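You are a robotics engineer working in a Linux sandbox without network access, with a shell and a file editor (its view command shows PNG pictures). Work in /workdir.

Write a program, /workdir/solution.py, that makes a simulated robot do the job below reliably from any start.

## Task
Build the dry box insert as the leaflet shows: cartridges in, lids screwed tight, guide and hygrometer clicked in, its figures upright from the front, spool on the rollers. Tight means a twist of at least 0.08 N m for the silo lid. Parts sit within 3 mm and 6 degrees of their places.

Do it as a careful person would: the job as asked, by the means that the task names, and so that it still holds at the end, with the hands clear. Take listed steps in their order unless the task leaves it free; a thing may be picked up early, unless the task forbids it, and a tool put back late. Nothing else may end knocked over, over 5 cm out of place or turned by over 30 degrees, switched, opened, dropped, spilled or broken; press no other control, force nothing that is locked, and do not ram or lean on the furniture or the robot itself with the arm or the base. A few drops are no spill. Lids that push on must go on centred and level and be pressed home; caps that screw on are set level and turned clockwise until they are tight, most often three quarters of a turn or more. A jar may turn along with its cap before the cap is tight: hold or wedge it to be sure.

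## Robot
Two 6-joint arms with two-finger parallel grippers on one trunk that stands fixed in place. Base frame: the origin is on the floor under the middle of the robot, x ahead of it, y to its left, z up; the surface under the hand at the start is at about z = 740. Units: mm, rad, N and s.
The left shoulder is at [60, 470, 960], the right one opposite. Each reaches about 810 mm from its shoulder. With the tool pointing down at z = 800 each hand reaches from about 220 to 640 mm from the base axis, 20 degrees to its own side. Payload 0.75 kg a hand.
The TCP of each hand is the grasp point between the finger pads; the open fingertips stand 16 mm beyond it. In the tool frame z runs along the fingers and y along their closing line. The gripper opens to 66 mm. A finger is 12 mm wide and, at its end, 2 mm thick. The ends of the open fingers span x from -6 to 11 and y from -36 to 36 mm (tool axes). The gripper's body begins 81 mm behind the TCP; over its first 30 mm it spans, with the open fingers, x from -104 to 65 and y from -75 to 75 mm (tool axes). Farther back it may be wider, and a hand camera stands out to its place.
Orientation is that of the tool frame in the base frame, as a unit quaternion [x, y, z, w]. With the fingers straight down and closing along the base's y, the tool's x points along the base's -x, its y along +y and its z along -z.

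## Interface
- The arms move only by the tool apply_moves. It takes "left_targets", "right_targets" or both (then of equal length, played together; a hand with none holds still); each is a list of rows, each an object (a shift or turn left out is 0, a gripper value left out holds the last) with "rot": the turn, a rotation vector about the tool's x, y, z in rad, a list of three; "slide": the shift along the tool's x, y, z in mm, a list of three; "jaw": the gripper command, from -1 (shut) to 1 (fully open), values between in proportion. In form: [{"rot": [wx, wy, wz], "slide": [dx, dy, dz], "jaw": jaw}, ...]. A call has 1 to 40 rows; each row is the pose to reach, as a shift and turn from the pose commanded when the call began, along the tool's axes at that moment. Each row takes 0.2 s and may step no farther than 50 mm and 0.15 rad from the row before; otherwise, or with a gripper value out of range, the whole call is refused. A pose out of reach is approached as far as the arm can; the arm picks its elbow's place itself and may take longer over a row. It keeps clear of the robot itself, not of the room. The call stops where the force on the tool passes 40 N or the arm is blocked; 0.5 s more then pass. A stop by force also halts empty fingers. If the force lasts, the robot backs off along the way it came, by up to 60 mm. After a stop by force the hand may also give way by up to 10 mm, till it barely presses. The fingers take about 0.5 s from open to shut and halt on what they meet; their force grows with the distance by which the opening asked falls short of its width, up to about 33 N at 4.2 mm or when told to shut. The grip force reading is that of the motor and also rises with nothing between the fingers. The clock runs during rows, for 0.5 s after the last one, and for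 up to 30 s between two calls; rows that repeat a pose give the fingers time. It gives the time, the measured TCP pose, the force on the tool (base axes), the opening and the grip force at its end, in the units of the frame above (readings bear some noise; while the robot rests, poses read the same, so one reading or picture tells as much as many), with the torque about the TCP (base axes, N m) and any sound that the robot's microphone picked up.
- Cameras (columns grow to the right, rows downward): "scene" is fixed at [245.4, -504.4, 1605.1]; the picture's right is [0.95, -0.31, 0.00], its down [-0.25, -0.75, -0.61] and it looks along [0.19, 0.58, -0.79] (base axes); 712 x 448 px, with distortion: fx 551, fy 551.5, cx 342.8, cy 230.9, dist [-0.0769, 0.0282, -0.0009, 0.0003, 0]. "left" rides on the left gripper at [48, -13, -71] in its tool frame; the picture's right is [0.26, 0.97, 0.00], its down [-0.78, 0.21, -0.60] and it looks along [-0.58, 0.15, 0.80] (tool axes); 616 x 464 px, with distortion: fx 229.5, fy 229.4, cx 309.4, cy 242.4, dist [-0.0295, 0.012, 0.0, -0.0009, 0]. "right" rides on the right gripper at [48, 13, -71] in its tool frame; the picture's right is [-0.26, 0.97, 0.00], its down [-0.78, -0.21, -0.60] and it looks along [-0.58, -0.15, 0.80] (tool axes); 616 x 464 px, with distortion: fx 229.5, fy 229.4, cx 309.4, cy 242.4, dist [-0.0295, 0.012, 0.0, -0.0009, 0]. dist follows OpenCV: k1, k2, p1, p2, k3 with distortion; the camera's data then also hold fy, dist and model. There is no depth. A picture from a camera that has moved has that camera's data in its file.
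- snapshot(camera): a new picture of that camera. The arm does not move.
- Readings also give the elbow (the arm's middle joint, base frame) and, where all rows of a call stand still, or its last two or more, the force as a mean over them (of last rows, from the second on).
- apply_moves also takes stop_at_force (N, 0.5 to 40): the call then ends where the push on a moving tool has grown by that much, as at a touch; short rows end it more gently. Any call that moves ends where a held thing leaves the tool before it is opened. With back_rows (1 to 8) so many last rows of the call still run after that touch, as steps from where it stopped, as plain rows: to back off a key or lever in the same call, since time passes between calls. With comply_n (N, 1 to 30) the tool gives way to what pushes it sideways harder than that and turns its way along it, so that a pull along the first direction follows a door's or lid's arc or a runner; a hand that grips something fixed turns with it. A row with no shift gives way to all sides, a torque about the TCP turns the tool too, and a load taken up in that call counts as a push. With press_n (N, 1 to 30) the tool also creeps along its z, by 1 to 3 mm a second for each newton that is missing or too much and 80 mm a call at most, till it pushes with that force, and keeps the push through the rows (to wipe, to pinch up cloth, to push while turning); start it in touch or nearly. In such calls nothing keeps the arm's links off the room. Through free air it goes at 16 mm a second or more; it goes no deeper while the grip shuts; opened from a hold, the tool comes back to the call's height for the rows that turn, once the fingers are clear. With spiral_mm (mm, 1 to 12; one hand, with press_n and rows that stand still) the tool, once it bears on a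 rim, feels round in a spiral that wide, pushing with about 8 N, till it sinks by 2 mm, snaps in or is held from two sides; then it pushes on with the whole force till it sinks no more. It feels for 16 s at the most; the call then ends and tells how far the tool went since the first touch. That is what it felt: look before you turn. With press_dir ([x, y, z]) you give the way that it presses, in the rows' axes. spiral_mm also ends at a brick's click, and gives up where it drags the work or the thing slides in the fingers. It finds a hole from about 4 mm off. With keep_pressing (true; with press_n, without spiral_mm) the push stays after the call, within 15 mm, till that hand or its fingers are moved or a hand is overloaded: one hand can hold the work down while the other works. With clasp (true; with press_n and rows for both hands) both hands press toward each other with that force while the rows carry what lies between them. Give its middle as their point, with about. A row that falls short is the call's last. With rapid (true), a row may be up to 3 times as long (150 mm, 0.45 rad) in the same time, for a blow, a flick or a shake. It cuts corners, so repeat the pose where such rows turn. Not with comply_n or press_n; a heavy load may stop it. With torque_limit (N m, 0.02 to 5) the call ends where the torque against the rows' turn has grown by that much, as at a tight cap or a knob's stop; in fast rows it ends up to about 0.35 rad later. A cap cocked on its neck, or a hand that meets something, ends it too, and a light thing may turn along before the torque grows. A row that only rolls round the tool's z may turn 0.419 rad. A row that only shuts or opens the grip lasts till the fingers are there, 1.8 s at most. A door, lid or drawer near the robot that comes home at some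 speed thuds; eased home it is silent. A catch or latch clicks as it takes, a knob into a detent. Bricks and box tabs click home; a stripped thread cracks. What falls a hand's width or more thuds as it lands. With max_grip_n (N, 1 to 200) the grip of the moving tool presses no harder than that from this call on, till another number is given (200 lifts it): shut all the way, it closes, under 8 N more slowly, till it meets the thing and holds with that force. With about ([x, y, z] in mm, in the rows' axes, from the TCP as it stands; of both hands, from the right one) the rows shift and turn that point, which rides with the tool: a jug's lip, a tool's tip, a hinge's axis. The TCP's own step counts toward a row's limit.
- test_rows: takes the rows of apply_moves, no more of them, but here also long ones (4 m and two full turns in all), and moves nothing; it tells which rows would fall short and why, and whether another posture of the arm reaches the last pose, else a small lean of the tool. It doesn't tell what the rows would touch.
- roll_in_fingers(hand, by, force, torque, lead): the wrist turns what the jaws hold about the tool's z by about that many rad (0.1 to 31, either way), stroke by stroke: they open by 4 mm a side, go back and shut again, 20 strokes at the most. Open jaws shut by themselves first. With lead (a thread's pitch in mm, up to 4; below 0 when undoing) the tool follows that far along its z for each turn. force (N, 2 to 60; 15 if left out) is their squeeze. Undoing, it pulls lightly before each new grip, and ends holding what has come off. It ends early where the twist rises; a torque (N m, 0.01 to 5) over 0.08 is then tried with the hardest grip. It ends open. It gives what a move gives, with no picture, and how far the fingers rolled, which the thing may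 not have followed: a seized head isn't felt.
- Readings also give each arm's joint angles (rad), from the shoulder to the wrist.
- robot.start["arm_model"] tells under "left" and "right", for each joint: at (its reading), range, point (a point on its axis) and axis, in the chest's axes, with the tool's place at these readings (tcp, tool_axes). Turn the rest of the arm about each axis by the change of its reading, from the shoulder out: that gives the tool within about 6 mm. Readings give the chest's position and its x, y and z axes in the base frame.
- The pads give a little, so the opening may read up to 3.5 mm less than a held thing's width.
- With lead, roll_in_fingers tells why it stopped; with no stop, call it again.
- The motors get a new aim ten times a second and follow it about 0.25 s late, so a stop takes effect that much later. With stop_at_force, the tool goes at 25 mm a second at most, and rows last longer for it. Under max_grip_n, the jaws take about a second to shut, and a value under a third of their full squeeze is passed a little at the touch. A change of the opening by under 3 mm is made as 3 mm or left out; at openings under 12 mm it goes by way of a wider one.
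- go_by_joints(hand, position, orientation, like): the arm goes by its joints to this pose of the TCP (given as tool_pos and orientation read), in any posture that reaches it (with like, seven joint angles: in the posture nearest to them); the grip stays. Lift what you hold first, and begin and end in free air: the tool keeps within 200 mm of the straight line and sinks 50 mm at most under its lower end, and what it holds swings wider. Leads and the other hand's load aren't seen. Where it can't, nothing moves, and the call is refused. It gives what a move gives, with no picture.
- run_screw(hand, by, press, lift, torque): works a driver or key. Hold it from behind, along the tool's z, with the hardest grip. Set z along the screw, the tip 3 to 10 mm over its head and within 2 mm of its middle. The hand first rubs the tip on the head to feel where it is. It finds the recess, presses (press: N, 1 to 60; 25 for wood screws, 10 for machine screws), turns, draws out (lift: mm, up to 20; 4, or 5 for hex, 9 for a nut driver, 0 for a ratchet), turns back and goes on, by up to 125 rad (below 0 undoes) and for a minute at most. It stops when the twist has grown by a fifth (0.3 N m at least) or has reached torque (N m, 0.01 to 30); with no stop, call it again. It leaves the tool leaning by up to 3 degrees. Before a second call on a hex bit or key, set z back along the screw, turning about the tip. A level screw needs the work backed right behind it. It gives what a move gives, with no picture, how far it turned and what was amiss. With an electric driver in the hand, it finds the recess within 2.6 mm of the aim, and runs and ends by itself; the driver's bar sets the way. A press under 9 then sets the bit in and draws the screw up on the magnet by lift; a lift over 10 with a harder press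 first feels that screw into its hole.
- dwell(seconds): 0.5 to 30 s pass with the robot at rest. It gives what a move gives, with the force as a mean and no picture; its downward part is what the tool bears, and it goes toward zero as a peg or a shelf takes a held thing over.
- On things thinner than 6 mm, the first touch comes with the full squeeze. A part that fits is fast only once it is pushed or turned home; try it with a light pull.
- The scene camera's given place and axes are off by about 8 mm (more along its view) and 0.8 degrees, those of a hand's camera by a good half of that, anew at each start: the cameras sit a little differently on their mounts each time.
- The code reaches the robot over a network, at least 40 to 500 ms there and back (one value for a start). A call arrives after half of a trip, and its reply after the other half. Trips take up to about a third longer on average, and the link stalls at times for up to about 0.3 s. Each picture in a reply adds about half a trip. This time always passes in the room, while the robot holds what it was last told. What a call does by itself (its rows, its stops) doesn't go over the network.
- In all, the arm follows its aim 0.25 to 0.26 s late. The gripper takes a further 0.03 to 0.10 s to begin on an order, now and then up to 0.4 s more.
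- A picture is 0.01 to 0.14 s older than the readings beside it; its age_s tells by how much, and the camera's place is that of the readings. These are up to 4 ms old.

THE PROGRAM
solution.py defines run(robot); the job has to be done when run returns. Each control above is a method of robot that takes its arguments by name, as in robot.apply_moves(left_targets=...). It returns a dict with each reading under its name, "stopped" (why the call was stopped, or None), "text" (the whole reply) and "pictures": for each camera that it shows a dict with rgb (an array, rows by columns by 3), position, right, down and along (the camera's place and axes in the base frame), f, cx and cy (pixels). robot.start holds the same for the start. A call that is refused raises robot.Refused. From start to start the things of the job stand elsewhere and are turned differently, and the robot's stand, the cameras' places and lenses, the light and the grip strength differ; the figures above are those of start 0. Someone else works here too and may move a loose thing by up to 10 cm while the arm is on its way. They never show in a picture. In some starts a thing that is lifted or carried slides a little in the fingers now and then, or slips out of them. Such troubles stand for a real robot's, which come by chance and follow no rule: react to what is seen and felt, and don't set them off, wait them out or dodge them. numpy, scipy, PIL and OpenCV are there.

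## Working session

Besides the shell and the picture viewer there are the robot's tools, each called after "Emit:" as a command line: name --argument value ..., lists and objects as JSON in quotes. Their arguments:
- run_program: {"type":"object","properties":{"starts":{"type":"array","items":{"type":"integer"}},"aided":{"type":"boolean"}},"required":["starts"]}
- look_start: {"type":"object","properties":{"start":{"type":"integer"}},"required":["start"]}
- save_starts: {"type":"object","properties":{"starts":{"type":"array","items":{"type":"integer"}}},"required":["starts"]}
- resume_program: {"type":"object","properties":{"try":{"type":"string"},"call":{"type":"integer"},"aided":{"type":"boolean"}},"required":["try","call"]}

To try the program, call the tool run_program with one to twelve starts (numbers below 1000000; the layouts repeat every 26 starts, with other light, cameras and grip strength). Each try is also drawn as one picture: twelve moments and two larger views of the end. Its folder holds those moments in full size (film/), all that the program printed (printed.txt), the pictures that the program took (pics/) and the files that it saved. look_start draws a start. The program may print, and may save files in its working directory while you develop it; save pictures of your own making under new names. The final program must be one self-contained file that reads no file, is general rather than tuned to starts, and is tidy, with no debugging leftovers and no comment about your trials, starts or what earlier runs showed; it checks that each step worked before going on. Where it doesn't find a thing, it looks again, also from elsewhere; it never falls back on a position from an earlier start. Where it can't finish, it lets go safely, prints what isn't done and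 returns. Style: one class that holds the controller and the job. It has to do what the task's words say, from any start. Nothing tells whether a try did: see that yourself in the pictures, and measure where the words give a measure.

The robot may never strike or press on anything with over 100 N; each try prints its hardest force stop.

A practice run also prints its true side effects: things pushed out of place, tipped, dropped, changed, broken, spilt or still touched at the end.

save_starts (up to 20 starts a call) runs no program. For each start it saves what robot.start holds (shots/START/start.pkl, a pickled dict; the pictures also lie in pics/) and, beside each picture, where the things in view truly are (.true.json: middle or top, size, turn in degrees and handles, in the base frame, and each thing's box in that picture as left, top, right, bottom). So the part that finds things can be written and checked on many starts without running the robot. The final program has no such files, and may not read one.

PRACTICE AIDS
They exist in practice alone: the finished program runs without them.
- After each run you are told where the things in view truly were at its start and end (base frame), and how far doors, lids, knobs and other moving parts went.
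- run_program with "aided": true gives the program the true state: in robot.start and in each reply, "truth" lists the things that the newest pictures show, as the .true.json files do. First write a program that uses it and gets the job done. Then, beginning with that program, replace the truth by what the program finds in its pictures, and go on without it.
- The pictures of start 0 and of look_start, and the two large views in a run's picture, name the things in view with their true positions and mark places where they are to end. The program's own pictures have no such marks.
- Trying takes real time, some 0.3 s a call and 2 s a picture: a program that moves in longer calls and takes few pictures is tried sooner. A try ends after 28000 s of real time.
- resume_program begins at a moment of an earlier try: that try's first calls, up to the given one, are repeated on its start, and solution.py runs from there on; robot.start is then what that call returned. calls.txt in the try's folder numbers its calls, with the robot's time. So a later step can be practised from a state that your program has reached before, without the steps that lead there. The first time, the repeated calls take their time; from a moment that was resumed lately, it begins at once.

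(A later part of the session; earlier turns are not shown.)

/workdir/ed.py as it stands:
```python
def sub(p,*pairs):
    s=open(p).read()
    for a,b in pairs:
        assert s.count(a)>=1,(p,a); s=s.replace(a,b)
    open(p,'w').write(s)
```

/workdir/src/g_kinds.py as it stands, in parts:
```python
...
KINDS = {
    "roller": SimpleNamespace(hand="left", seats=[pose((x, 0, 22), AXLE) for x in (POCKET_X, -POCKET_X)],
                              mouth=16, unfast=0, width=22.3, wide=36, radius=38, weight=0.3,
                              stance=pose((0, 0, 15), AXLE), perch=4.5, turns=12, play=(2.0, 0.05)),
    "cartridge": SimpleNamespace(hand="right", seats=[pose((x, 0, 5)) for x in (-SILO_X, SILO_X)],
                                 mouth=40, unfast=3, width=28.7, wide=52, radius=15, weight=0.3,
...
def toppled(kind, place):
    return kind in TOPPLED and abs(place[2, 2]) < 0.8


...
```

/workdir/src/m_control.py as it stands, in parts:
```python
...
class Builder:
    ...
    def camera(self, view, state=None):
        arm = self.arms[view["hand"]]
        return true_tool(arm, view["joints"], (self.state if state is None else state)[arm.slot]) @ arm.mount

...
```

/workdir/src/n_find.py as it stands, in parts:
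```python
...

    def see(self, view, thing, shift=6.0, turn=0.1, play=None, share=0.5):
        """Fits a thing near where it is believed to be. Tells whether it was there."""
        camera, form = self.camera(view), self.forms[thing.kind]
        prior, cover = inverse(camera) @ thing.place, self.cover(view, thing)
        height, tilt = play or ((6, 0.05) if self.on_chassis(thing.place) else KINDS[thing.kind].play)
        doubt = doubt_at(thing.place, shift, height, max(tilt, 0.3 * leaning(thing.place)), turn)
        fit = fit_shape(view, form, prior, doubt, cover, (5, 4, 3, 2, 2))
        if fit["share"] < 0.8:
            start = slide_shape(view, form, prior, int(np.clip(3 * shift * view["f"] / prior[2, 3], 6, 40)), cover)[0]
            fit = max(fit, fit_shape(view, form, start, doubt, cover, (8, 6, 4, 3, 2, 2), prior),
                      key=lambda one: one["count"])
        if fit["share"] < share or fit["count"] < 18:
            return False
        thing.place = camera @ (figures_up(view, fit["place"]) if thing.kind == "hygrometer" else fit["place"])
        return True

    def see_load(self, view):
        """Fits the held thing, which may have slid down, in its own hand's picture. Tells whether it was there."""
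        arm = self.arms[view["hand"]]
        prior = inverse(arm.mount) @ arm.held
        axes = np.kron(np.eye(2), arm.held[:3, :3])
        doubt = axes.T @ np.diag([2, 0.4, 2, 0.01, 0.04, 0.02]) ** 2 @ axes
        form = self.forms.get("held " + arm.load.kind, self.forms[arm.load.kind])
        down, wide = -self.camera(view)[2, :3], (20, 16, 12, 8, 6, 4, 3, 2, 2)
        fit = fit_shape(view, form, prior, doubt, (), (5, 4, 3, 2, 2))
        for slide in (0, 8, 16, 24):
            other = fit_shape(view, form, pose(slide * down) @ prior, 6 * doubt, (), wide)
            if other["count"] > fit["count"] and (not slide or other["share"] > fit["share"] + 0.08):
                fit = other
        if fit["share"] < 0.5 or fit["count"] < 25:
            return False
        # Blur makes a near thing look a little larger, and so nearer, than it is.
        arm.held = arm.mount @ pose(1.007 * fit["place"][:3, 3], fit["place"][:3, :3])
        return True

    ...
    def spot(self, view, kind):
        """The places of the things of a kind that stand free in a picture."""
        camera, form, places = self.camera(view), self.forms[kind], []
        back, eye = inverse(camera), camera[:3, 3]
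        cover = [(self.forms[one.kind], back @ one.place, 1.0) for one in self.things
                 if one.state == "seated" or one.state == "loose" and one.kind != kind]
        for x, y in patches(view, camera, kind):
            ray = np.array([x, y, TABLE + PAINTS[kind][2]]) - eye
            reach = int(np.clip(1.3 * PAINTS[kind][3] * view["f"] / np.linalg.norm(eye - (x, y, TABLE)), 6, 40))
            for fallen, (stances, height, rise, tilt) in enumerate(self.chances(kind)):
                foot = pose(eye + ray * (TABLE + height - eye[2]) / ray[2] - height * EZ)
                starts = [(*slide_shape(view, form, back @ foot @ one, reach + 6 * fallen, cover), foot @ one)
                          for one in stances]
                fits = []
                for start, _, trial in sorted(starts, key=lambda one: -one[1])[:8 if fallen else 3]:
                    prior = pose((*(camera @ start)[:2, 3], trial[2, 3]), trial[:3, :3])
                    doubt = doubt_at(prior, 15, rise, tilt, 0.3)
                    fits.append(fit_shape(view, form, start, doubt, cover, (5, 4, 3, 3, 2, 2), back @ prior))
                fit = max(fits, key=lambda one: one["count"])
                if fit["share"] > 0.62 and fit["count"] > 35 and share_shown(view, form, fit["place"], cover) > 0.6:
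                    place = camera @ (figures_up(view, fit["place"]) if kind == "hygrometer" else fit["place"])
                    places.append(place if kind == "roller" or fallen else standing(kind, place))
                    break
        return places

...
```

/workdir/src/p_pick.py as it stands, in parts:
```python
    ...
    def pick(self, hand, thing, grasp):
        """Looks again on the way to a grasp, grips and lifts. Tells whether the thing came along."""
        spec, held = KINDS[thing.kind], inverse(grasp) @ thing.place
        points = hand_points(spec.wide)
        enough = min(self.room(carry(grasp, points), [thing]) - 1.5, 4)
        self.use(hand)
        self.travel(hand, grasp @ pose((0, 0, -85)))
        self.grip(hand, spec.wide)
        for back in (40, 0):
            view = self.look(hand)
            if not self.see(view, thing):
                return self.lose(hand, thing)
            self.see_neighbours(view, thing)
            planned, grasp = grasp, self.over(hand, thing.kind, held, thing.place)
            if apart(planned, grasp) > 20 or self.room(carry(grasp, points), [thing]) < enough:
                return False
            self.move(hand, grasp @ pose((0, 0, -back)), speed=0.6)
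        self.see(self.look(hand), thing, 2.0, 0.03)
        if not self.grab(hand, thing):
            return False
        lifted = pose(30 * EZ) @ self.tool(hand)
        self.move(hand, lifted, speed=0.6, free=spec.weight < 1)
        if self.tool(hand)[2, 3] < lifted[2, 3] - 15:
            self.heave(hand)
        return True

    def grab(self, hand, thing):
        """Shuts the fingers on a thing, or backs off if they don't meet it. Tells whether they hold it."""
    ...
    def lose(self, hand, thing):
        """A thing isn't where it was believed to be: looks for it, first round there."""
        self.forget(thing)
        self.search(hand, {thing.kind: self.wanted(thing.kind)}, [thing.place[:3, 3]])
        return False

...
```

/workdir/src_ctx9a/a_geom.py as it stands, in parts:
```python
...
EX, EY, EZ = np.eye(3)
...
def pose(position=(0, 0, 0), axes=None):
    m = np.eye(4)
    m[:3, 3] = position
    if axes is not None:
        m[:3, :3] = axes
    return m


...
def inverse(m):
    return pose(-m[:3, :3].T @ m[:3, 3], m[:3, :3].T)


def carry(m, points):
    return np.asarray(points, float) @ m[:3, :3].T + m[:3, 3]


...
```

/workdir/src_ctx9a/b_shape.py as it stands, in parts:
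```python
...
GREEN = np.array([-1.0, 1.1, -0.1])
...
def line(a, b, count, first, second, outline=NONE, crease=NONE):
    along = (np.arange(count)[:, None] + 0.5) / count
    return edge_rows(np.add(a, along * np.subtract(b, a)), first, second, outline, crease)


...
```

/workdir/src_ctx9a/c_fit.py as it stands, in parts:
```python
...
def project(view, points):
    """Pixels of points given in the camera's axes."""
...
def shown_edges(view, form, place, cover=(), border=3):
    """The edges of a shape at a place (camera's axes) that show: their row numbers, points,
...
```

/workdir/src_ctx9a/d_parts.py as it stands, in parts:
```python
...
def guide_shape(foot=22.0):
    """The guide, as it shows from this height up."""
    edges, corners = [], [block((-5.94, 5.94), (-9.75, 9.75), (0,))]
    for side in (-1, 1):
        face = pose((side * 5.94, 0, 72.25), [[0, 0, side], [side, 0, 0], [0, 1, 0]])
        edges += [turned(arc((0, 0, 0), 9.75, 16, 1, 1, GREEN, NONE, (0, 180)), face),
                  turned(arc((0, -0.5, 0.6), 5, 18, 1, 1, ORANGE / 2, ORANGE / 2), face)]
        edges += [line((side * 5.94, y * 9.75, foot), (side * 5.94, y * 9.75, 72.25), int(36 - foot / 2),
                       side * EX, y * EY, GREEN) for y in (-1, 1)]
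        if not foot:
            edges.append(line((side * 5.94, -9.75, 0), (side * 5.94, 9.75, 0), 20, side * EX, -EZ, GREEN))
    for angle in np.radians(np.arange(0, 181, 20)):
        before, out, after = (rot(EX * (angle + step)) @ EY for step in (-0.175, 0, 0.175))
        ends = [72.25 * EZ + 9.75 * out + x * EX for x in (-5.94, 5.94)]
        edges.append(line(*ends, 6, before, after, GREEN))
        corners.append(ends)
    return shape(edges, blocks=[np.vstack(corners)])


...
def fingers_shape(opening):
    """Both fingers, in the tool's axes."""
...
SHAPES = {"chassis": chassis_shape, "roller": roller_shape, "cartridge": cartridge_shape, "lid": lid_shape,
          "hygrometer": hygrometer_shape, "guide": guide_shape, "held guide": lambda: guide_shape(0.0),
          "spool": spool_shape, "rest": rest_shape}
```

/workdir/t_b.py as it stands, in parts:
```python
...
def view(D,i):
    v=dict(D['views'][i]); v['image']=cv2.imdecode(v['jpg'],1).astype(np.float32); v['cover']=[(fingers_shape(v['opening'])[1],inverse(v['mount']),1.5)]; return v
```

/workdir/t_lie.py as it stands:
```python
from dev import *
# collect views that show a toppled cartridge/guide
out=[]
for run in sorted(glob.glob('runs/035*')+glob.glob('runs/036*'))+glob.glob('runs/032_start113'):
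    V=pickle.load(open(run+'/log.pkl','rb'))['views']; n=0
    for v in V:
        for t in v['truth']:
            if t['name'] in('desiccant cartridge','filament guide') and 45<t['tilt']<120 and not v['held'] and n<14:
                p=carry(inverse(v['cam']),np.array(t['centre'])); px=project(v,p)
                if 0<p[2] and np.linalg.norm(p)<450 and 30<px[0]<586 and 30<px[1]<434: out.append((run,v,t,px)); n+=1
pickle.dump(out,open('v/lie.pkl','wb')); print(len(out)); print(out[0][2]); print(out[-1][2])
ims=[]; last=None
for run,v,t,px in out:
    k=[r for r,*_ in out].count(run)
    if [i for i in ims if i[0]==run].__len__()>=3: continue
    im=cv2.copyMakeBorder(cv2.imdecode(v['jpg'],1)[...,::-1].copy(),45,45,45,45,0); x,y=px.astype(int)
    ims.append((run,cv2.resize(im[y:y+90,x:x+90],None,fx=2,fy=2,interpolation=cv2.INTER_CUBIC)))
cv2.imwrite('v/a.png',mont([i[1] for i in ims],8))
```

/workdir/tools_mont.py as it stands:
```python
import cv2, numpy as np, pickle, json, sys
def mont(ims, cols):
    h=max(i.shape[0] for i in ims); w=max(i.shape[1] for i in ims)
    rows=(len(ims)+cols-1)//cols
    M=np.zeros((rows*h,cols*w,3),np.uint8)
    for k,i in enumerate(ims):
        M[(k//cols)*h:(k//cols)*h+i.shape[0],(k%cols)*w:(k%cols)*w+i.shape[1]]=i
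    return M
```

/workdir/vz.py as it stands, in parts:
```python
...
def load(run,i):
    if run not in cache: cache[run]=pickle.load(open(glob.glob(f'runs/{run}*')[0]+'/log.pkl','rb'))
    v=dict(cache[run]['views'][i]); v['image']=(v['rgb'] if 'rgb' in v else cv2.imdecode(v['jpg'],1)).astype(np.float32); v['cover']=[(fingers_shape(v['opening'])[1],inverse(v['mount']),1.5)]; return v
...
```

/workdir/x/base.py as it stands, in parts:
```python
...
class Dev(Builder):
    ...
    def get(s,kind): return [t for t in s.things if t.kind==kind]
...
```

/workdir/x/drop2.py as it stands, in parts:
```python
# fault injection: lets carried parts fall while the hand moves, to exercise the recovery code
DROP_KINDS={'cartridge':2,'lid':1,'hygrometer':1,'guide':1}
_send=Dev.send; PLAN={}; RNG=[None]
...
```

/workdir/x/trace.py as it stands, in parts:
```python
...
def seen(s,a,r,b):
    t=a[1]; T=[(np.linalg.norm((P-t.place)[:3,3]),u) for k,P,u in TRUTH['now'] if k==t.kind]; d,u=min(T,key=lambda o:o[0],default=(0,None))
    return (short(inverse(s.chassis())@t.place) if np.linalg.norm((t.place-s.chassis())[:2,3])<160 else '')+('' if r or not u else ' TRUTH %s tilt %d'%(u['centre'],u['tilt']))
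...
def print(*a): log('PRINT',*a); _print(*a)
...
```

```bash
cd /workdir && cp -r src src_ctx10a && python3 t_lie.py >/dev/null; python3 t_lie2.py | grep -E '^[0-9_a-z]*g ' ; python3 - <<'E'
from dev import *
L=[o for o in pickle.load(open('v/lie.pkl','rb')) if 'guide' in o[2]['name']]
print(len(L)); ims=[]; seen={}
for run,v,t,px in L:
    seen[run]=seen.get(run,0)+1
    if seen[run]==1: print(run,t)
    if seen[run]>4: continue
    im=cv2.copyMakeBorder(cv2.imdecode(v['jpg'],1)[...,::-1].copy(),50,50,50,50,0); x,y=px.astype(int)
    ims.append(cv2.resize(im[y:y+100,x:x+100],None,fx=2.4,fy=2.4,interpolation=cv2.INTER_CUBIC))
cv2.imwrite('v/a.png',mont(ims,4))
E
```

```text
036_start141g 3/91/74N 8/89/253B 5/88/253B 8/90/253B 7/89/254B
036_start148g 8/93/201N 6/90/20N
036_start149g 4/92/63N 4/90/64N 8/95/245N 6/92/62N 4/92/63N 5/93/244N
032_start113g 3/91/19B 4/91/19N 4/89/20N 5/90/19N 4/91/18N 5/88/21N 3/90/19B 21/94/201B 4/90/19N
22
runs/036_start141 {'name': 'filament guide', 'centre': [319.0, 134.0, 750.0], 'size': [16.0, 20.0, 82.0], 'yaw': -109.0, 'tilt': 84, 'foot_top_z': [738.0, 762.0]}
runs/036_start148 {'name': 'filament guide', 'centre': [324.0, 203.0, 750.0], 'size': [16.0, 20.0, 82.0], 'yaw': -69.0, 'tilt': 90, 'foot_top_z': [740.0, 760.0]}
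runs/036_start149 {'name': 'filament guide', 'centre': [306.0, 163.0, 750.0], 'size': [16.0, 20.0, 82.0], 'yaw': -27.0, 'tilt': 90, 'foot_top_z': [740.0, 760.0]}
runs/032_start113 {'name': 'filament guide', 'centre': [187.0, 104.0, 747.0], 'size': [16.0, 20.0, 82.0], 'yaw': -161.0, 'tilt': 88, 'foot_top_z': [738.0, 756.0]}
```

View /workdir/v/a.png

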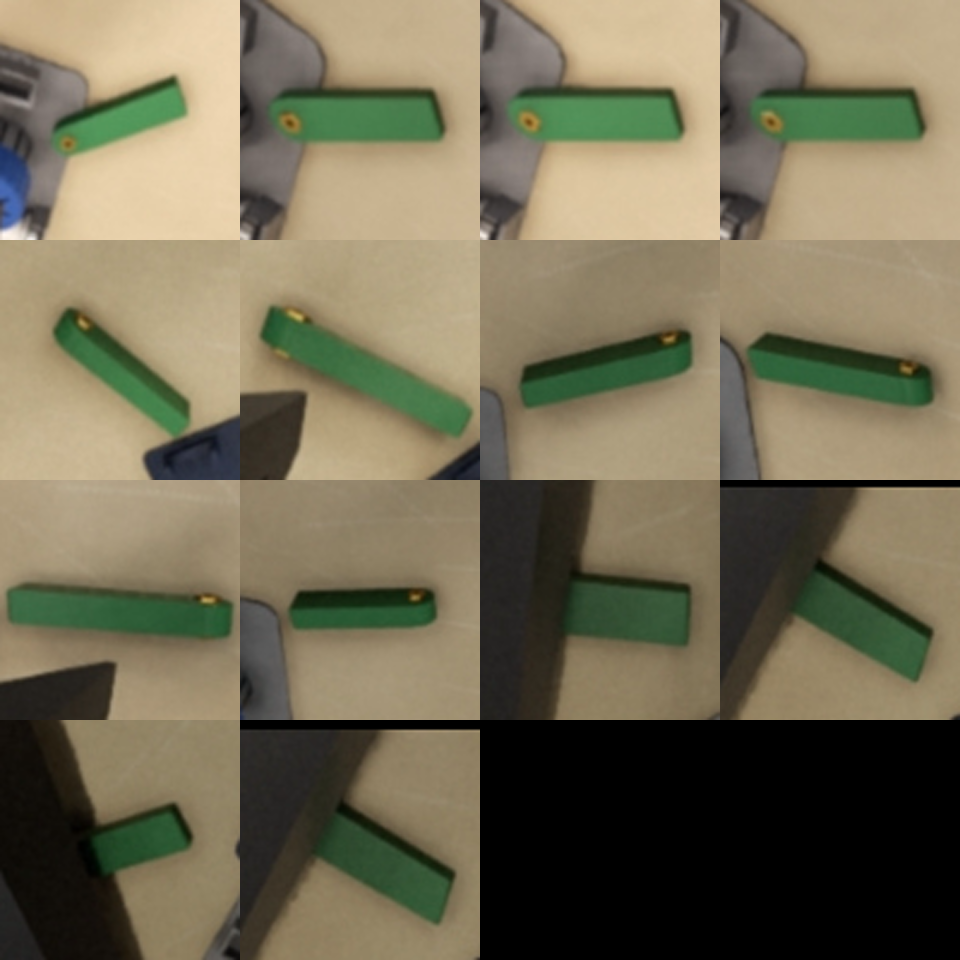

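```bash
cd /workdir && python3 - <<'E'
from ed import sub
sub('src/d_parts.py',
('''            edges.append(line((side * 5.94, -9.75, 0), (side * 5.94, 9.75, 0), 20, side * EX, -EZ, GREEN))
''','''            edges += [line((side * 5.94, -9.75, 0), (side * 5.94, 9.75, 0), 20, side * EX, -EZ, GREEN),
                      line((-5.94, side * 9.75, 0), (5.94, side * 9.75, 0), 12, side * EY, -EZ, GREEN)]
'''),
('"held guide": lambda','"whole guide": lambda'))
sub('src/n_find.py',
('''    def see(self, view, thing''','''    def form(self, kind, whole):
        """A kind's shape, with or without what its holder hides."""
        return self.forms.get("whole " * bool(whole) + kind, self.forms[kind])

    def see(self, view, thing'''),
('''        camera, form = self.camera(view), self.forms[thing.kind]
        prior, cover''','''        camera, form = self.camera(view), self.form(thing.kind, toppled(thing.kind, thing.place))
        prior, cover'''),
('''self.forms.get("held " + arm.load.kind, self.forms[arm.load.kind])''','''self.form(arm.load.kind, True)'''),
('''        camera, form, places = self.camera(view), self.forms[kind], []
''','''        camera, places = self.camera(view), []
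'''),
('''                foot = pose(eye + ray''','''                form = self.form(kind, fallen)
                foot = pose(eye + ray'''))
E
python3 t_lie2.py | grep -E '^[0-9_a-z]*g '
```

```text
036_start141g 4/86/252N 6/87/252B 5/87/252B 6/87/252B 5/87/252B
036_start148g 8/89/200N 6/92/200N
036_start149g 7/92/63N 5/87/65N 5/90/64N 6/88/64N 6/89/64N 5/93/62N
032_start113g - -G 9/92/201B -G - 9/94/201B - - -G
```

```bash
cd /workdir && cat > t_lie3.py <<'E'
from dev import *
exec(''.join(open(f).read() for f in sorted(glob.glob('src/*.py'))))
b=Builder.__new__(Builder); b.forms={k:m() for k,m in SHAPES.items()}; b.setbacks=1; b.steps=[(k,None) for k in KINDS for _ in range(2)]
ims=[]
for run,v,t,px in pickle.load(open('v/lie.pkl','rb')):
    if 'guide' not in t['name'] or '113' in run: continue
    v=dict(v); v['image']=cv2.imdecode(v['jpg'],1).astype(np.float32); v['cover']=[(fingers_shape(v['opening'])[1],inverse(v['mount']),1.5)]
    b.camera=lambda view:view['cam']; b.things=[SimpleNamespace(kind=k,place=P,state=s) for k,P,s in v['things'] if k!='guide' or s=='seated']
    im=cv2.copyMakeBorder(cv2.imdecode(v['jpg'],1)[...,::-1].copy(),50,50,50,50,0); x,y=px.astype(int)
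    im=cv2.resize(im[y:y+100,x:x+100],None,fx=2.2,fy=2.2,interpolation=cv2.INTER_CUBIC)
    for p in b.spot(v,'guide'):
        P=inverse(v['cam'])@p
        for q in project(v,carry(P,shown_edges(v,b.forms['whole guide'],P)[1])):
            u=(q-(x-50,y-50)+0.5)*2.2-0.5; cv2.circle(im,(int(round(u[0])),int(round(u[1]))),0,(0,0,255),-1)
    ims.append(im)
cv2.imwrite('v/a.png',mont(ims,5))
E
python3 t_lie3.py
```

```text
(no output)
```

View /workdir/v/a.png

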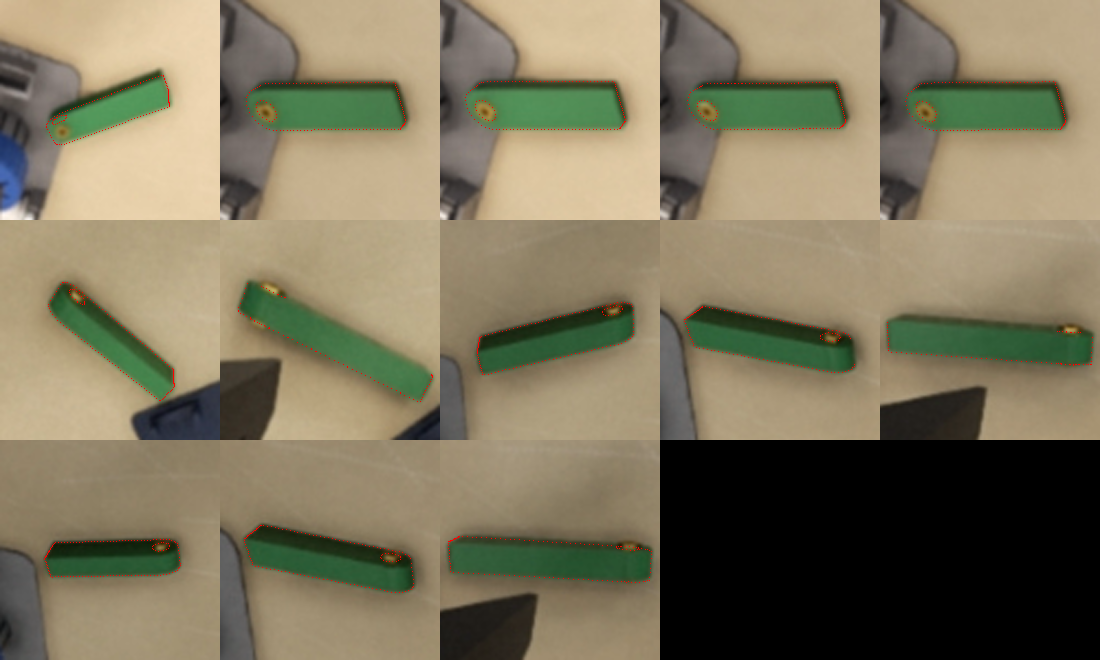

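```bash
cd /workdir && python3 - <<'E'
from ed import sub
sub('src/p_pick.py',
('''        if not self.grab(hand, thing):
            return False
        lifted''','''        if not self.grab(hand, thing):
            return self.lose(hand, thing)
        lifted'''))
sub('x/drop2.py',("{'cartridge':2,'lid':1,'hygrometer':1,'guide':1}","{'cartridge':1,'guide':1}"))
E
grep -n "held guide" -r x/trace.py dev.py vv.py src | head; python3 build.py x/trace.py x/drop2.py
```

```text
2030 lines
```

Emit:
run_program --starts '[150,151,152,153,154,155,156,157,158,159,160,161]' --aided true

```text
start 150: the program ran to its end; ended at 686 s after 335 calls; force stops 0; side effects: none; picture: runs/037_start150/film.png
truly, at the start (base frame, mm): insert chassis middle [531.0, -55.0, 762.0], turned -16.0 degrees; spool roller middle [440.0, 318.0, 760.0], turned 36.0 degrees; spool roller middle [472.0, 273.0, 760.0], turned 36.0 degrees; desiccant cartridge middle [449.0, -213.0, 767.0], turned -72.0 degrees; desiccant cartridge middle [451.0, -274.0, 767.0], turned -83.0 degrees; sample spool middle [626.0, 330.0, 815.0], turned -74.0 degrees; silo lid middle [579.0, -220.0, 754.0], turned -69.0 degrees; silo lid middle [567.0, -297.0, 754.0], turned -56.0 degrees; hygrometer middle [668.0, -241.0, 750.0], turned -47.0 degrees; filament guide middle [409.0, 360.0, 785.0], turned -54.0 degrees; roller rest middle [443.0, 313.0, 750.0], turned -54.0 degrees
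truly, at the end (base frame, mm): insert chassis middle [342.0, -37.0, 762.0], turned -28.0 degrees; spool roller middle [336.0, -3.0, 762.0], turned -118.0 degrees; spool roller middle [406.0, -41.0, 762.0], turned -118.0 degrees; sample spool middle [626.0, 330.0, 815.0], turned -74.0 degrees; silo lid middle [458.0, -69.0, 790.0], turned -161.0 degrees; silo lid middle [284.0, 24.0, 790.0], turned 107.0 degrees; hygrometer middle [339.0, -82.0, 755.0], turned -28.0 degrees; filament guide middle [286.0, 157.0, 750.0], turned -46.0 degrees; roller rest middle [441.0, 315.0, 750.0], turned -54.0 degrees
Setback: the cartridge has slipped out of the fingers.
Setback: the guide has slipped out of the fingers.
Setback: no guide is to be had.
Setback: no guide is to be had.
Setback: no guide is to be had.
Setback: no guide is to be had.
Setback: no guide is to be had.
Not done: guide, spool.

start 151: the program ran to its end; ended at 607 s after 331 calls; force stops 0; side effects: none; picture: runs/037_start151/film.png
truly, at the start (base frame, mm): insert chassis middle [360.0, -64.0, 762.0], turned 19.0 degrees; spool roller middle [536.0, 227.0, 760.0], turned -2.0 degrees; spool roller middle [531.0, 151.0, 757.0], turned -78.0 degrees; desiccant cartridge middle [620.0, -170.0, 767.0], turned -93.0 degrees; desiccant cartridge middle [371.0, -261.0, 767.0], turned -48.0 degrees; sample spool middle [673.0, 118.0, 815.0], turned -68.0 degrees; silo lid middle [464.0, -277.0, 754.0], turned 104.0 degrees; silo lid middle [609.0, -436.0, 754.0], turned -83.0 degrees; hygrometer middle [692.0, -231.0, 750.0], turned 55.0 degrees; filament guide middle [538.0, 279.0, 785.0], turned -92.0 degrees; roller rest middle [536.0, 221.0, 750.0], turned -92.0 degrees
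truly, at the end (base frame, mm): insert chassis middle [348.0, -60.0, 762.0], turned -16.0 degrees; spool roller middle [335.0, -28.0, 762.0], turned 74.0 degrees; spool roller middle [412.0, -50.0, 762.0], turned -106.0 degrees; sample spool middle [673.0, 118.0, 815.0], turned -68.0 degrees; silo lid middle [468.0, -68.0, 790.0], turned 24.0 degrees; silo lid middle [279.0, -12.0, 790.0], turned 107.0 degrees; hygrometer middle [354.0, -105.0, 755.0], turned -16.0 degrees; filament guide middle [540.0, 241.0, 755.0], turned -46.0 degrees; roller rest middle [536.0, 219.0, 750.0], turned -92.0 degrees
Setback: the cartridge has slipped out of the fingers.
Setback: the guide has slipped out of the fingers.
Setback: no guide is to be had.
Setback: no guide is to be had.
Setback: no guide is to be had.
Setback: no guide is to be had.
Setback: no guide is to be had.
Not done: guide, spool.

start 152: the program ran to its end; ended at 714 s after 328 calls; force stops 0; side effects: none; picture: runs/037_start152/film.png
truly, at the start (base frame, mm): insert chassis middle [404.0, -72.0, 762.0], turned -99.0 degrees; spool roller middle [462.0, 193.0, 760.0], turned 12.0 degrees; spool roller middle [473.0, 139.0, 760.0], turned 12.0 degrees; desiccant cartridge middle [542.0, -210.0, 767.0], turned -107.0 degrees; desiccant cartridge middle [378.0, -295.0, 767.0], turned -67.0 degrees; sample spool middle [597.0, 77.0, 815.0], turned -116.0 degrees; silo lid middle [454.0, -297.0, 754.0], turned -73.0 degrees; silo lid middle [600.0, -332.0, 754.0], turned -128.0 degrees; hygrometer middle [617.0, -203.0, 750.0], turned -50.0 degrees; filament guide middle [451.0, 244.0, 785.0], turned -78.0 degrees; roller rest middle [463.0, 188.0, 750.0], turned -78.0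 degrees; spool chock middle [597.0, 77.0, 752.0], turned -116.0 degrees
truly, at the end (base frame, mm): insert chassis middle [337.0, -29.0, 762.0], turned -38.0 degrees; spool roller middle [338.0, 6.0, 762.0], turned -129.0 degrees; spool roller middle [400.0, -44.0, 762.0], turned -128.0 degrees; sample spool middle [597.0, 77.0, 815.0], turned -116.0 degrees; silo lid middle [291.0, 42.0, 790.0], turned 62.0 degrees; silo lid middle [446.0, -81.0, 790.0], turned 157.0 degrees; hygrometer middle [326.0, -73.0, 755.0], turned -38.0 degrees; filament guide middle [458.0, 194.0, 751.0], turned 109.0 degrees; roller rest middle [460.0, 191.0, 750.0], turned -78.0 degrees
Setback: the cartridge has slipped out of the fingers.
Setback: the guide has slipped out of the fingers.
Setback: no guide is to be had.
Setback: no guide is to be had.
Setback: no guide is to be had.
Setback: no guide is to be had.
Setback: no guide is to be had.
Not done: guide, spool.

start 153: the program ran to its end; ended at 751 s after 381 calls; force stops 0; side effects: none; picture: runs/037_start153/film.png
truly, at the start (base frame, mm): insert chassis middle [538.0, 52.0, 762.0], turned -179.0 degrees; spool roller middle [471.0, 323.0, 760.0], turned -6.0 degrees; spool roller middle [465.0, 269.0, 760.0], turned -6.0 degrees; desiccant cartridge middle [527.0, -93.0, 767.0], turned -108.0 degrees; desiccant cartridge middle [346.0, -156.0, 767.0], turned -163.0 degrees; sample spool middle [599.0, 284.0, 815.0], turned -118.0 degrees; silo lid middle [528.0, -172.0, 754.0], turned 89.0 degrees; silo lid middle [527.0, -318.0, 754.0], turned 98.0 degrees; hygrometer middle [665.0, -243.0, 750.0], turned -51.0 degrees; filament guide middle [477.0, 375.0, 785.0], turned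 -96.0 degrees; roller rest middle [470.0, 318.0, 750.0], turned -96.0 degrees; spool chock middle [599.0, 284.0, 752.0], turned -118.0 degrees
truly, at the end (base frame, mm): insert chassis middle [341.0, -30.0, 762.0], turned -33.0 degrees; spool roller middle [337.0, 4.0, 762.0], turned 57.0 degrees; spool roller middle [406.0, -39.0, 762.0], turned 57.0 degrees; sample spool middle [371.0, -18.0, 832.0], turned 147.0 degrees; silo lid middle [455.0, -71.0, 790.0], turned -4.0 degrees; silo lid middle [288.0, 36.0, 790.0], turned -100.0 degrees; hygrometer middle [335.0, -75.0, 755.0], turned -32.0 degrees; filament guide middle [248.0, 61.0, 786.0], turned 147.0 degrees; roller rest middle [470.0, 318.0, 750.0], turned -96.0 degrees; spool chock middle [597.0, 285.0, 752.0], turned -118.0 degrees
Setback: the cartridge has slipped out of the fingers.
Setback: the cartridge isn't in its seat.
Setback: the guide has slipped out of the fingers.
The insert is built.

start 154: the program ran to its end; ended at 397 s after 229 calls; force stops 0; side effects: none; picture: runs/037_start154/film.png
truly, at the start (base frame, mm): insert chassis middle [443.0, 46.0, 762.0], turned 147.0 degrees; spool roller middle [466.0, 392.0, 760.0], turned 3.0 degrees; spool roller middle [482.0, 321.0, 757.0], turned -78.0 degrees; desiccant cartridge middle [469.0, -155.0, 767.0], turned -68.0 degrees; desiccant cartridge middle [405.0, -200.0, 767.0], turned 170.0 degrees; sample spool middle [575.0, 327.0, 815.0], turned -90.0 degrees; silo lid middle [562.0, -141.0, 754.0], turned -83.0 degrees; silo lid middle [533.0, -229.0, 754.0], turned -166.0 degrees; hygrometer middle [668.0, -197.0, 750.0], turned -159.0 degrees; filament guide middle [463.0, 444.0, 785.0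], turned -87.0 degrees; roller rest middle [466.0, 386.0, 750.0], turned -87.0 degrees; spool chock middle [575.0, 327.0, 752.0], turned -90.0 degrees
truly, at the end (base frame, mm): insert chassis middle [335.0, -24.0, 762.0], turned -33.0 degrees; spool roller middle [332.0, 11.0, 762.0], turned 57.0 degrees; spool roller middle [399.0, -32.0, 762.0], turned 57.0 degrees; sample spool middle [575.0, 327.0, 815.0], turned -90.0 degrees; silo lid middle [562.0, -141.0, 754.0], turned -83.0 degrees; silo lid middle [533.0, -229.0, 754.0], turned -166.0 degrees; hygrometer middle [668.0, -197.0, 750.0], turned -159.0 degrees; filament guide middle [462.0, 444.0, 785.0], turned -88.0 degrees; roller rest middle [465.0, 386.0, 750.0], turned -87.0 degrees; spool chock middle [575.0, 327.0, 752.0], turned -90.0 degrees
Setback: the cartridge has slipped out of the fingers.
Setback: the cartridge isn't in its seat.
Setback: no cartridge is to be had.
Setback: no cartridge is to be had.
Setback: no cartridge is to be had.
Setback: no cartridge is to be had.
Setback: no cartridge is to be had.
Setback: no cartridge is to be had.
Not done: cartridge, lid, lid, hygrometer, guide, spool.

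start 155: the program ran to its end; ended at 730 s after 398 calls; force stops 0; side effects: none; picture: runs/037_start155/film.png
truly, at the start (base frame, mm): insert chassis middle [512.0, -13.0, 762.0], turned 6.0 degrees; spool roller middle [344.0, 182.0, 760.0], turned 15.0 degrees; spool roller middle [358.0, 129.0, 760.0], turned 15.0 degrees; desiccant cartridge middle [451.0, -132.0, 767.0], turned -93.0 degrees; desiccant cartridge middle [380.0, -257.0, 767.0], turned -129.0 degrees; sample spool middle [589.0, 312.0, 815.0], turned -110.0 degrees; silo lid middle [582.0, -172.0, 754.0], turned -99.0 degrees; silo lid middle [510.0, -228.0, 754.0], turned -82.0 degrees; hygrometer middle [664.0, -210.0, 750.0], turned -26.0 degrees; filament guide middle [330.0, 232.0, 785.0], turned -75.0 degrees; roller rest middle [345.0, 176.0, 750.0], turned -75.0 degrees; spool chock middle [589.0, 312.0, 752.0], turned -110.0 degrees
truly, at the end (base frame, mm): insert chassis middle [344.0, -49.0, 762.0], turned -29.0 degrees; spool roller middle [338.0, -15.0, 762.0], turned -119.0 degrees; spool roller middle [409.0, -54.0, 762.0], turned -119.0 degrees; sample spool middle [373.0, -35.0, 832.0], turned 151.0 degrees; silo lid middle [460.0, -83.0, 790.0], turned -99.0 degrees; silo lid middle [287.0, 14.0, 790.0], turned 60.0 degrees; filament guide middle [246.0, 37.0, 786.0], turned -30.0 degrees; roller rest middle [345.0, 178.0, 750.0], turned -75.0 degrees; spool chock middle [588.0, 312.0, 752.0], turned -109.0 degrees
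Setback: the cartridge has slipped out of the fingers.
Setback: the guide has slipped out of the fingers.
The insert is built.

start 156: the program ran to its end; ended at 751 s after 429 calls; force stops 0; side effects: none; picture: runs/037_start156/film.png
truly, at the start (base frame, mm): insert chassis middle [383.0, -19.0, 762.0], turned 171.0 degrees; spool roller middle [487.0, 314.0, 760.0], turned -3.0 degrees; spool roller middle [487.0, 246.0, 759.0], turned 135.0 degrees; desiccant cartridge middle [605.0, -23.0, 767.0], turned 155.0 degrees; desiccant cartridge middle [373.0, -190.0, 767.0], turned -77.0 degrees; sample spool middle [617.0, 385.0, 815.0], turned -112.0 degrees; silo lid middle [506.0, -173.0, 754.0], turned -112.0 degrees; silo lid middle [622.0, -282.0, 754.0], turned -86.0 degrees; hygrometer middle [653.0, -200.0, 750.0], turned -33.0 degrees; filament guide middle [490.0, 366.0, 785.0], turned -93.0 degrees; roller rest middle [487.0, 308.0, 750.0], turned -93.0 degrees
truly, at the end (base frame, mm): insert chassis middle [327.0, -35.0, 762.0], turned -40.0 degrees; spool roller middle [390.0, -52.0, 762.0], turned 50.0 degrees; sample spool middle [359.0, -26.0, 832.0], turned 140.0 degrees; silo lid middle [435.0, -90.0, 790.0], turned -61.0 degrees; roller rest middle [485.0, 309.0, 750.0], turned -93.0 degrees; spool chock middle [614.0, 385.0, 752.0], turned -111.0 degrees
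Setback: the roller has slipped out of the fingers.
Setback: the cartridge has slipped out of the fingers.
Setback: the guide has slipped out of the fingers.
Setback: the guide isn't in its seat.
The insert is built.

start 157: the program ran to its end; ended at 691 s after 357 calls; force stops 0; side effects: none; picture: runs/037_start157/film.png
truly, at the start (base frame, mm): insert chassis middle [468.0, -37.0, 762.0], turned 22.0 degrees; spool roller middle [516.0, 236.0, 760.0], turned 26.0 degrees; spool roller middle [540.0, 186.0, 760.0], turned 26.0 degrees; desiccant cartridge middle [500.0, -205.0, 767.0], turned -91.0 degrees; desiccant cartridge middle [525.0, -304.0, 767.0], turned -123.0 degrees; sample spool middle [673.0, 336.0, 815.0], turned -94.0 degrees; silo lid middle [561.0, -199.0, 754.0], turned 100.0 degrees; silo lid middle [600.0, -334.0, 754.0], turned 61.0 degrees; hygrometer middle [715.0, -229.0, 750.0], turned -83.0 degrees; filament guide middle [494.0, 283.0, 785.0], turned -64.0 degrees; roller rest middle [519.0, 230.0, 750.0], turned -64.0 degrees
truly, at the end (base frame, mm): insert chassis middle [335.0, -24.0, 762.0], turned -37.0 degrees; spool roller middle [334.0, 11.0, 762.0], turned -127.0 degrees; spool roller middle [399.0, -38.0, 762.0], turned -127.0 degrees; sample spool middle [366.0, -15.0, 832.0], turned 143.0 degrees; silo lid middle [445.0, -73.0, 790.0], turned 11.0 degrees; silo lid middle [287.0, 46.0, 790.0], turned -149.0 degrees; filament guide middle [249.0, 74.0, 786.0], turned -37.0 degrees; roller rest middle [518.0, 232.0, 750.0], turned -64.0 degrees
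Setback: the cartridge has slipped out of the fingers.
Setback: the guide has slipped out of the fingers.
The insert is built.

start 158: the program ran to its end; ended at 1295 s after 539 calls; force stops 0; side effects: none; picture: runs/037_start158/film.png
truly, at the start (base frame, mm): insert chassis middle [436.0, -102.0, 762.0], turned -96.0 degrees; spool roller middle [456.0, 213.0, 760.0], turned -33.0 degrees; spool roller middle [426.0, 167.0, 760.0], turned -33.0 degrees; desiccant cartridge middle [607.0, -178.0, 767.0], turned 163.0 degrees; desiccant cartridge middle [453.0, -361.0, 767.0], turned -25.0 degrees; sample spool middle [715.0, 94.0, 815.0], turned -102.0 degrees; silo lid middle [674.0, -225.0, 754.0], turned -124.0 degrees; silo lid middle [553.0, -416.0, 754.0], turned -48.0 degrees; hygrometer middle [680.0, -357.0, 750.0], turned -28.0 degrees; filament guide middle [484.0, 257.0, 785.0], turned -123.0 degrees; roller rest middle [452.0, 208.0, 750.0], turned -123.0 degrees
truly, at the end (base frame, mm): insert chassis middle [348.0, -55.0, 762.0], turned -18.0 degrees; spool roller middle [335.0, -22.0, 762.0], turned -108.0 degrees; spool roller middle [413.0, -47.0, 762.0], turned -108.0 degrees; sample spool middle [374.0, -35.0, 832.0], turned 162.0 degrees; silo lid middle [468.0, -65.0, 790.0], turned -110.0 degrees; silo lid middle [280.0, -5.0, 790.0], turned 133.0 degrees; filament guide middle [235.0, 9.0, 786.0], turned -18.0 degrees; roller rest middle [452.0, 209.0, 750.0], turned -123.0 degrees
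Setback: the cartridge has slipped out of the fingers.
Setback: no cartridge is to be had.
Setback: the guide has slipped out of the fingers.
The insert is built.

start 159: the program ran to its end; ended at 641 s after 340 calls; force stops 0; side effects: none; picture: runs/037_start159/film.png
truly, at the start (base frame, mm): insert chassis middle [574.0, 6.0, 762.0], turned 169.0 degrees; spool roller middle [500.0, 255.0, 760.0], turned 37.0 degrees; spool roller middle [533.0, 211.0, 760.0], turned 37.0 degrees; desiccant cartridge middle [558.0, -142.0, 767.0], turned -92.0 degrees; desiccant cartridge middle [359.0, -201.0, 767.0], turned -112.0 degrees; sample spool middle [696.0, 248.0, 815.0], turned -69.0 degrees; silo lid middle [601.0, -218.0, 754.0], turned -27.0 degrees; silo lid middle [631.0, -335.0, 754.0], turned -129.0 degrees; hygrometer middle [686.0, -188.0, 750.0], turned -55.0 degrees; filament guide middle [468.0, 296.0, 785.0], turned -53.0 degrees; roller rest middle [503.0, 250.0, 750.0], turned -53.0 degrees; spool chock middle [696.0, 248.0, 752.0], turned -69.0 degrees
truly, at the end (base frame, mm): insert chassis middle [341.0, -30.0, 762.0], turned -33.0 degrees; spool roller middle [337.0, 5.0, 762.0], turned -123.0 degrees; spool roller middle [405.0, -39.0, 762.0], turned -123.0 degrees; sample spool middle [372.0, -17.0, 832.0], turned 147.0 degrees; silo lid middle [454.0, -72.0, 790.0], turned -43.0 degrees; silo lid middle [288.0, 37.0, 790.0], turned -83.0 degrees; hygrometer middle [334.0, -74.0, 755.0], turned -33.0 degrees; filament guide middle [249.0, 63.0, 786.0], turned -33.0 degrees; roller rest middle [501.0, 253.0, 750.0], turned -53.0 degrees
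Setback: the cartridge has slipped out of the fingers.
The insert is built.

start 160: the program ran to its end; ended at 1030 s after 530 calls; force stops 0; side effects: none; picture: runs/037_start160/film.png
truly, at the start (base frame, mm): insert chassis middle [445.0, 104.0, 762.0], turned -159.0 degrees; spool roller middle [376.0, 341.0, 760.0], turned 31.0 degrees; spool roller middle [405.0, 294.0, 760.0], turned 31.0 degrees; desiccant cartridge middle [582.0, -75.0, 767.0], turned 34.0 degrees; desiccant cartridge middle [468.0, -124.0, 767.0], turned -85.0 degrees; sample spool middle [710.0, 365.0, 815.0], turned -109.0 degrees; silo lid middle [564.0, -137.0, 754.0], turned -90.0 degrees; silo lid middle [467.0, -194.0, 754.0], turned -92.0 degrees; hygrometer middle [635.0, -202.0, 750.0], turned -20.0 degrees; filament guide middle [349.0, 386.0, 785.0], turned -59.0 degrees; roller rest middle [379.0, 336.0, 750.0], turned -59.0 degrees
truly, at the end (base frame, mm): insert chassis middle [335.0, -10.0, 762.0], turned -40.0 degrees; spool roller middle [337.0, 24.0, 762.0], turned -130.0 degrees; spool roller middle [398.0, -26.0, 762.0], turned -130.0 degrees; desiccant cartridge middle [291.0, 62.0, 772.0], turned 6.0 degrees; desiccant cartridge middle [324.0, 27.0, 785.0], turned -153.0 degrees; sample spool middle [710.0, 365.0, 815.0], turned -109.0 degrees; silo lid middle [564.0, -137.0, 754.0], turned -90.0 degrees; silo lid middle [467.0, -194.0, 754.0], turned -92.0 degrees; hygrometer middle [635.0, -202.0, 750.0], turned -20.0 degrees; filament guide middle [348.0, 388.0, 785.0], turned -59.0 degrees; roller rest middle [378.0, 338.0, 750.0], turned -59.0 degrees
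Setback: the cartridge has slipped out of the fingers.
Setback: the cartridge isn't in its seat.
Setback: no cartridge is to be had.
Setback: no cartridge is to be had.
Setback: no cartridge is to be had.
Setback: no cartridge is to be had.
Setback: no cartridge is to be had.
Setback: no cartridge is to be had.
Setback: no cartridge is to be had.
Not done: cartridge, lid, lid, hygrometer, guide, spool.

start 161: the program ran to its end; ended at 680 s after 361 calls; force stops 0; side effects: none; picture: runs/037_start161/film.png
truly, at the start (base frame, mm): insert chassis middle [466.0, -110.0, 762.0], turned 170.0 degrees; spool roller middle [439.0, 241.0, 760.0], turned -34.0 degrees; spool roller middle [409.0, 195.0, 760.0], turned -34.0 degrees; desiccant cartridge middle [490.0, -238.0, 767.0], turned -98.0 degrees; desiccant cartridge middle [490.0, -319.0, 767.0], turned -75.0 degrees; sample spool middle [610.0, 145.0, 815.0], turned -113.0 degrees; silo lid middle [581.0, -256.0, 754.0], turned -113.0 degrees; silo lid middle [667.0, -356.0, 754.0], turned -68.0 degrees; hygrometer middle [673.0, -259.0, 750.0], turned 163.0 degrees; filament guide middle [468.0, 284.0, 785.0], turned -124.0 degrees; roller rest middle [436.0, 236.0, 750.0], turned -124.0 degrees; spool chock middle [610.0, 145.0, 752.0], turned -113.0 degrees
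truly, at the end (base frame, mm): insert chassis middle [334.0, -37.0, 762.0], turned -43.0 degrees; spool roller middle [337.0, -3.0, 762.0], turned -133.0 degrees; spool roller middle [395.0, -57.0, 762.0], turned -133.0 degrees; sample spool middle [610.0, 145.0, 815.0], turned -113.0 degrees; silo lid middle [438.0, -98.0, 790.0], turned -51.0 degrees; hygrometer middle [320.0, -80.0, 755.0], turned -43.0 degrees; roller rest middle [436.0, 237.0, 750.0], turned -123.0 degrees
Setback: the cartridge has slipped out of the fingers.
Setback: the cartridge isn't in its seat.
Setback: the guide has slipped out of the fingers.
Setback: no guide is to be had.
Setback: no guide is to be had.
Setback: no guide is to be had.
Setback: no guide is to be had.
Setback: no guide is to be had.
Not done: guide, spool.
```

```bash
cd /workdir && for s in 150 151 152 153 154 155 156 157 158 159 160 161; do echo "== $s"; grep -hE "PRINT (Slip|Lies)|SET_DOWN" runs/037_start$s/trace.txt | sed 's/  */ /g' | cut -c1-230; done
```

```text
== 150
 PRINT Slip injected cartridge [ 433. -163. 797.] v [-65. 91. 20.] in chassis [115. -98. 57.]
 PRINT Lies [('[ 486. -185. 740.]', 'yaw -77 tilt 90', '[172. -93. 0.]'), ('[ 451. -274. 740.]', 'yaw -83 tilt 0', '[ 181. -189. 0.]')]
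 SET_DOWN right #139 t276
 PRINT Slip injected guide [305. 166. 791.] v [ -64. -122. 9.] in chassis [-151. 136. 51.]
 PRINT Lies [('[286. 157. 740.]', 'yaw -46 tilt 90', '[-163. 119. 0.]')]
== 151
 PRINT Slip injected cartridge [309. -84. 811.] v [-43. 111. 25.] in chassis [-61. -51. 71.]
 PRINT Lies [('[ 322. -126. 740.]', 'yaw -58 tilt 0', '[-41. -90. 0.]'), ('[ 620. -170. 740.]', 'yaw -93 tilt 0', '[260. -77. 0.]')]
 PRINT Slip injected guide [451. 191. 823.] v [-111. -102. -1.] in chassis [ 11. 245. 83.]
 PRINT Lies [('[540. 241. 742.]', 'yaw -46 tilt 90', '[ 82. 318. 2.]')]
== 152
 PRINT Slip injected cartridge [289. 46. 804.] v [ -1. 0. -32.] in chassis [-106. 0. 64.]
 PRINT Lies [('[294. 44. 745.]', 'yaw -154 tilt 0', '[-102. 2. 5.]'), ('[ 378. -295. 740.]', 'yaw -67 tilt 0', '[ 178. -208. 0.]')]
 PRINT Slip injected guide [415. 212. 791.] v [-92. -82. 8.] in chassis [-112. 212. 51.]
 PRINT Lies [('[458. 194. 742.]', 'yaw 109 tilt 88', '[-67. 224. 2.]')]
== 153
 PRINT Slip injected cartridge [303. -0. 815.] v [-25. 72. 21.] in chassis [-76. -19. 75.]
 PRINT Lies [('[191. -27. 740.]', 'yaw -6 tilt 180', '[-159. -99. 0.]'), ('[527. -93. 740.]', 'yaw -108 tilt 0', '[164. 14. 0.]')]
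 PRINT Slip injected guide [446. 333. 788.] v [-66. -92. 5.] in chassis [-136. 333. 48.]
 PRINT Lies [('[457. 353. 744.]', 'yaw -114 tilt 0', '[-138. 356. 4.]')]
== 154
 PRINT Slip injected cartridge [294. 45. 822.] v [-16. 30. 6.] in chassis [-92. 3. 82.]
 PRINT Lies [('[201. 14. 738.]', 'yaw 178 tilt 90', '[-152. -74. -2.]'), ('[ 469. -155. 740.]', 'yaw -68 tilt 0', '[165. -65. 0.]')]
== 155
 PRINT Slip injected cartridge [ 427. -102. 837.] v [-102. 95. -0.] in chassis [ 71. -62. 97.]
 PRINT Lies [('[ 458. -174. 734.]', 'yaw -163 tilt 90', '[ 127. -118. -6.]'), ('[ 380. -257. 740.]', 'yaw -129 tilt 0', '[ 85. -224. 0.]')]
 SET_DOWN right #149 t258
 SET_DOWN right #236 t448
 PRINT Slip injected guide [282. 105. 790.] v [ -45. -102. 10.] in chassis [-149. 74. 50.]
 PRINT Lies [('[286. 135. 740.]', 'yaw -52 tilt 0', '[-160. 103. 0.]')]
== 156
 PRINT Slip injected cartridge [ 360. -147. 784.] v [-34. 88. 21.] in chassis [ 76. -103. 44.]
 PRINT Lies [('[ 315. -173. 739.]', 'yaw -80 tilt 90', '[ 58. -152. -1.]'), ('[605. -23. 740.]', 'yaw 155 tilt 0', '[183. 149. 0.]')]
 SET_DOWN right #161 t277
 SET_DOWN right #235 t433
 PRINT Slip injected guide [252. 67. 799.] v [-22. -27. 2.] in chassis [-145. -4. 59.]
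 PRINT Lies [('[265. 89. 745.]', 'yaw -33 tilt 0', '[-149. 22. 5.]')]
== 157
 PRINT Slip injected cartridge [347. -11. 825.] v [-81. 93. 1.] in chassis [-21. -6. 85.]
 PRINT Lies [('[323. 8. 761.]', 'yaw -144 tilt 107', '[-53. -6. 21.]'), ('[ 525. -304. 740.]', 'yaw -123 tilt 0', '[ 299. -126. 0.]')]
 SET_DOWN right #120 t227
 PRINT Slip injected guide [469. 250. 791.] v [-84. -72. 4.] in chassis [-80. 275. 51.]
 PRINT Lies [('[472. 266. 744.]', 'yaw -63 tilt 0', '[-87. 289. 4.]')]
== 158
 PRINT Slip injected cartridge [ 354. -157. 805.] v [-66. 133. 21.] in chassis [ 6. -126. 65.]
 PRINT Lies [('[ 392. -145. 739.]', 'yaw -26 tilt 90', '[ 38. -104. -1.]'), ('[ 607. -178. 740.]', 'yaw 163 tilt 0', '[254. -73. 0.]')]
 SET_DOWN right #284 t667
 SET_DOWN right #359 t872
 PRINT Slip injected guide [331. 94. 794.] v [-95. -97. 1.] in chassis [-85. 110. 54.]
 PRINT Lies [('[357. 174. 740.]', 'yaw 164 tilt 90', '[-84. 194. 0.]')]
 SET_DOWN left #466 t1126
== 159
 PRINT Slip injected cartridge [295. 36. 804.] v [ 2. 0. -31.] in chassis [-93. -5. 64.]
 PRINT Lies [('[291. 40. 745.]', 'yaw 180 tilt 0', '[-98. -4. 5.]'), ('[ 558. -142. 740.]', 'yaw -92 tilt 0', '[225. -14. 0.]')]
 SET_DOWN right #192 t381
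 PRINT Slip injected guide [244. 57. 788.] v [ 11. 5. -64.] in chassis [-146. -12. 48.]
 PRINT Lies [('[249. 64. 746.]', 'yaw -34 tilt 1', '[-146. -3. 6.]')]
== 160
 PRINT Slip injected cartridge [292. 65. 830.] v [-28. 28. 0.] in chassis [-95. 6. 90.]
 PRINT Lies [('[326. 29. 756.]', 'yaw -150 tilt 69', '[-46. -0. 16.]'), ('[582. -75. 740.]', 'yaw 34 tilt 0', '[217. 83. 0.]')]
== 161
 PRINT Slip injected cartridge [304. 37. 824.] v [-22. 31. 6.] in chassis [-90. 5. 84.]
 PRINT Lies [('[242. 10. 737.]', 'yaw 163 tilt 97', '[-120. -56. -3.]'), ('[ 490. -319. 740.]', 'yaw -75 tilt 0', '[ 283. -143. 0.]')]
 SET_DOWN right #136 t240
 SET_DOWN right #235 t453
 PRINT Slip injected guide [343. 141. 786.] v [-62. -66. 6.] in chassis [-131. 111. 46.]
 PRINT Lies [('[320. 163. 738.]', 'yaw 179 tilt 88', '[-163. 111. -2.]')]
```

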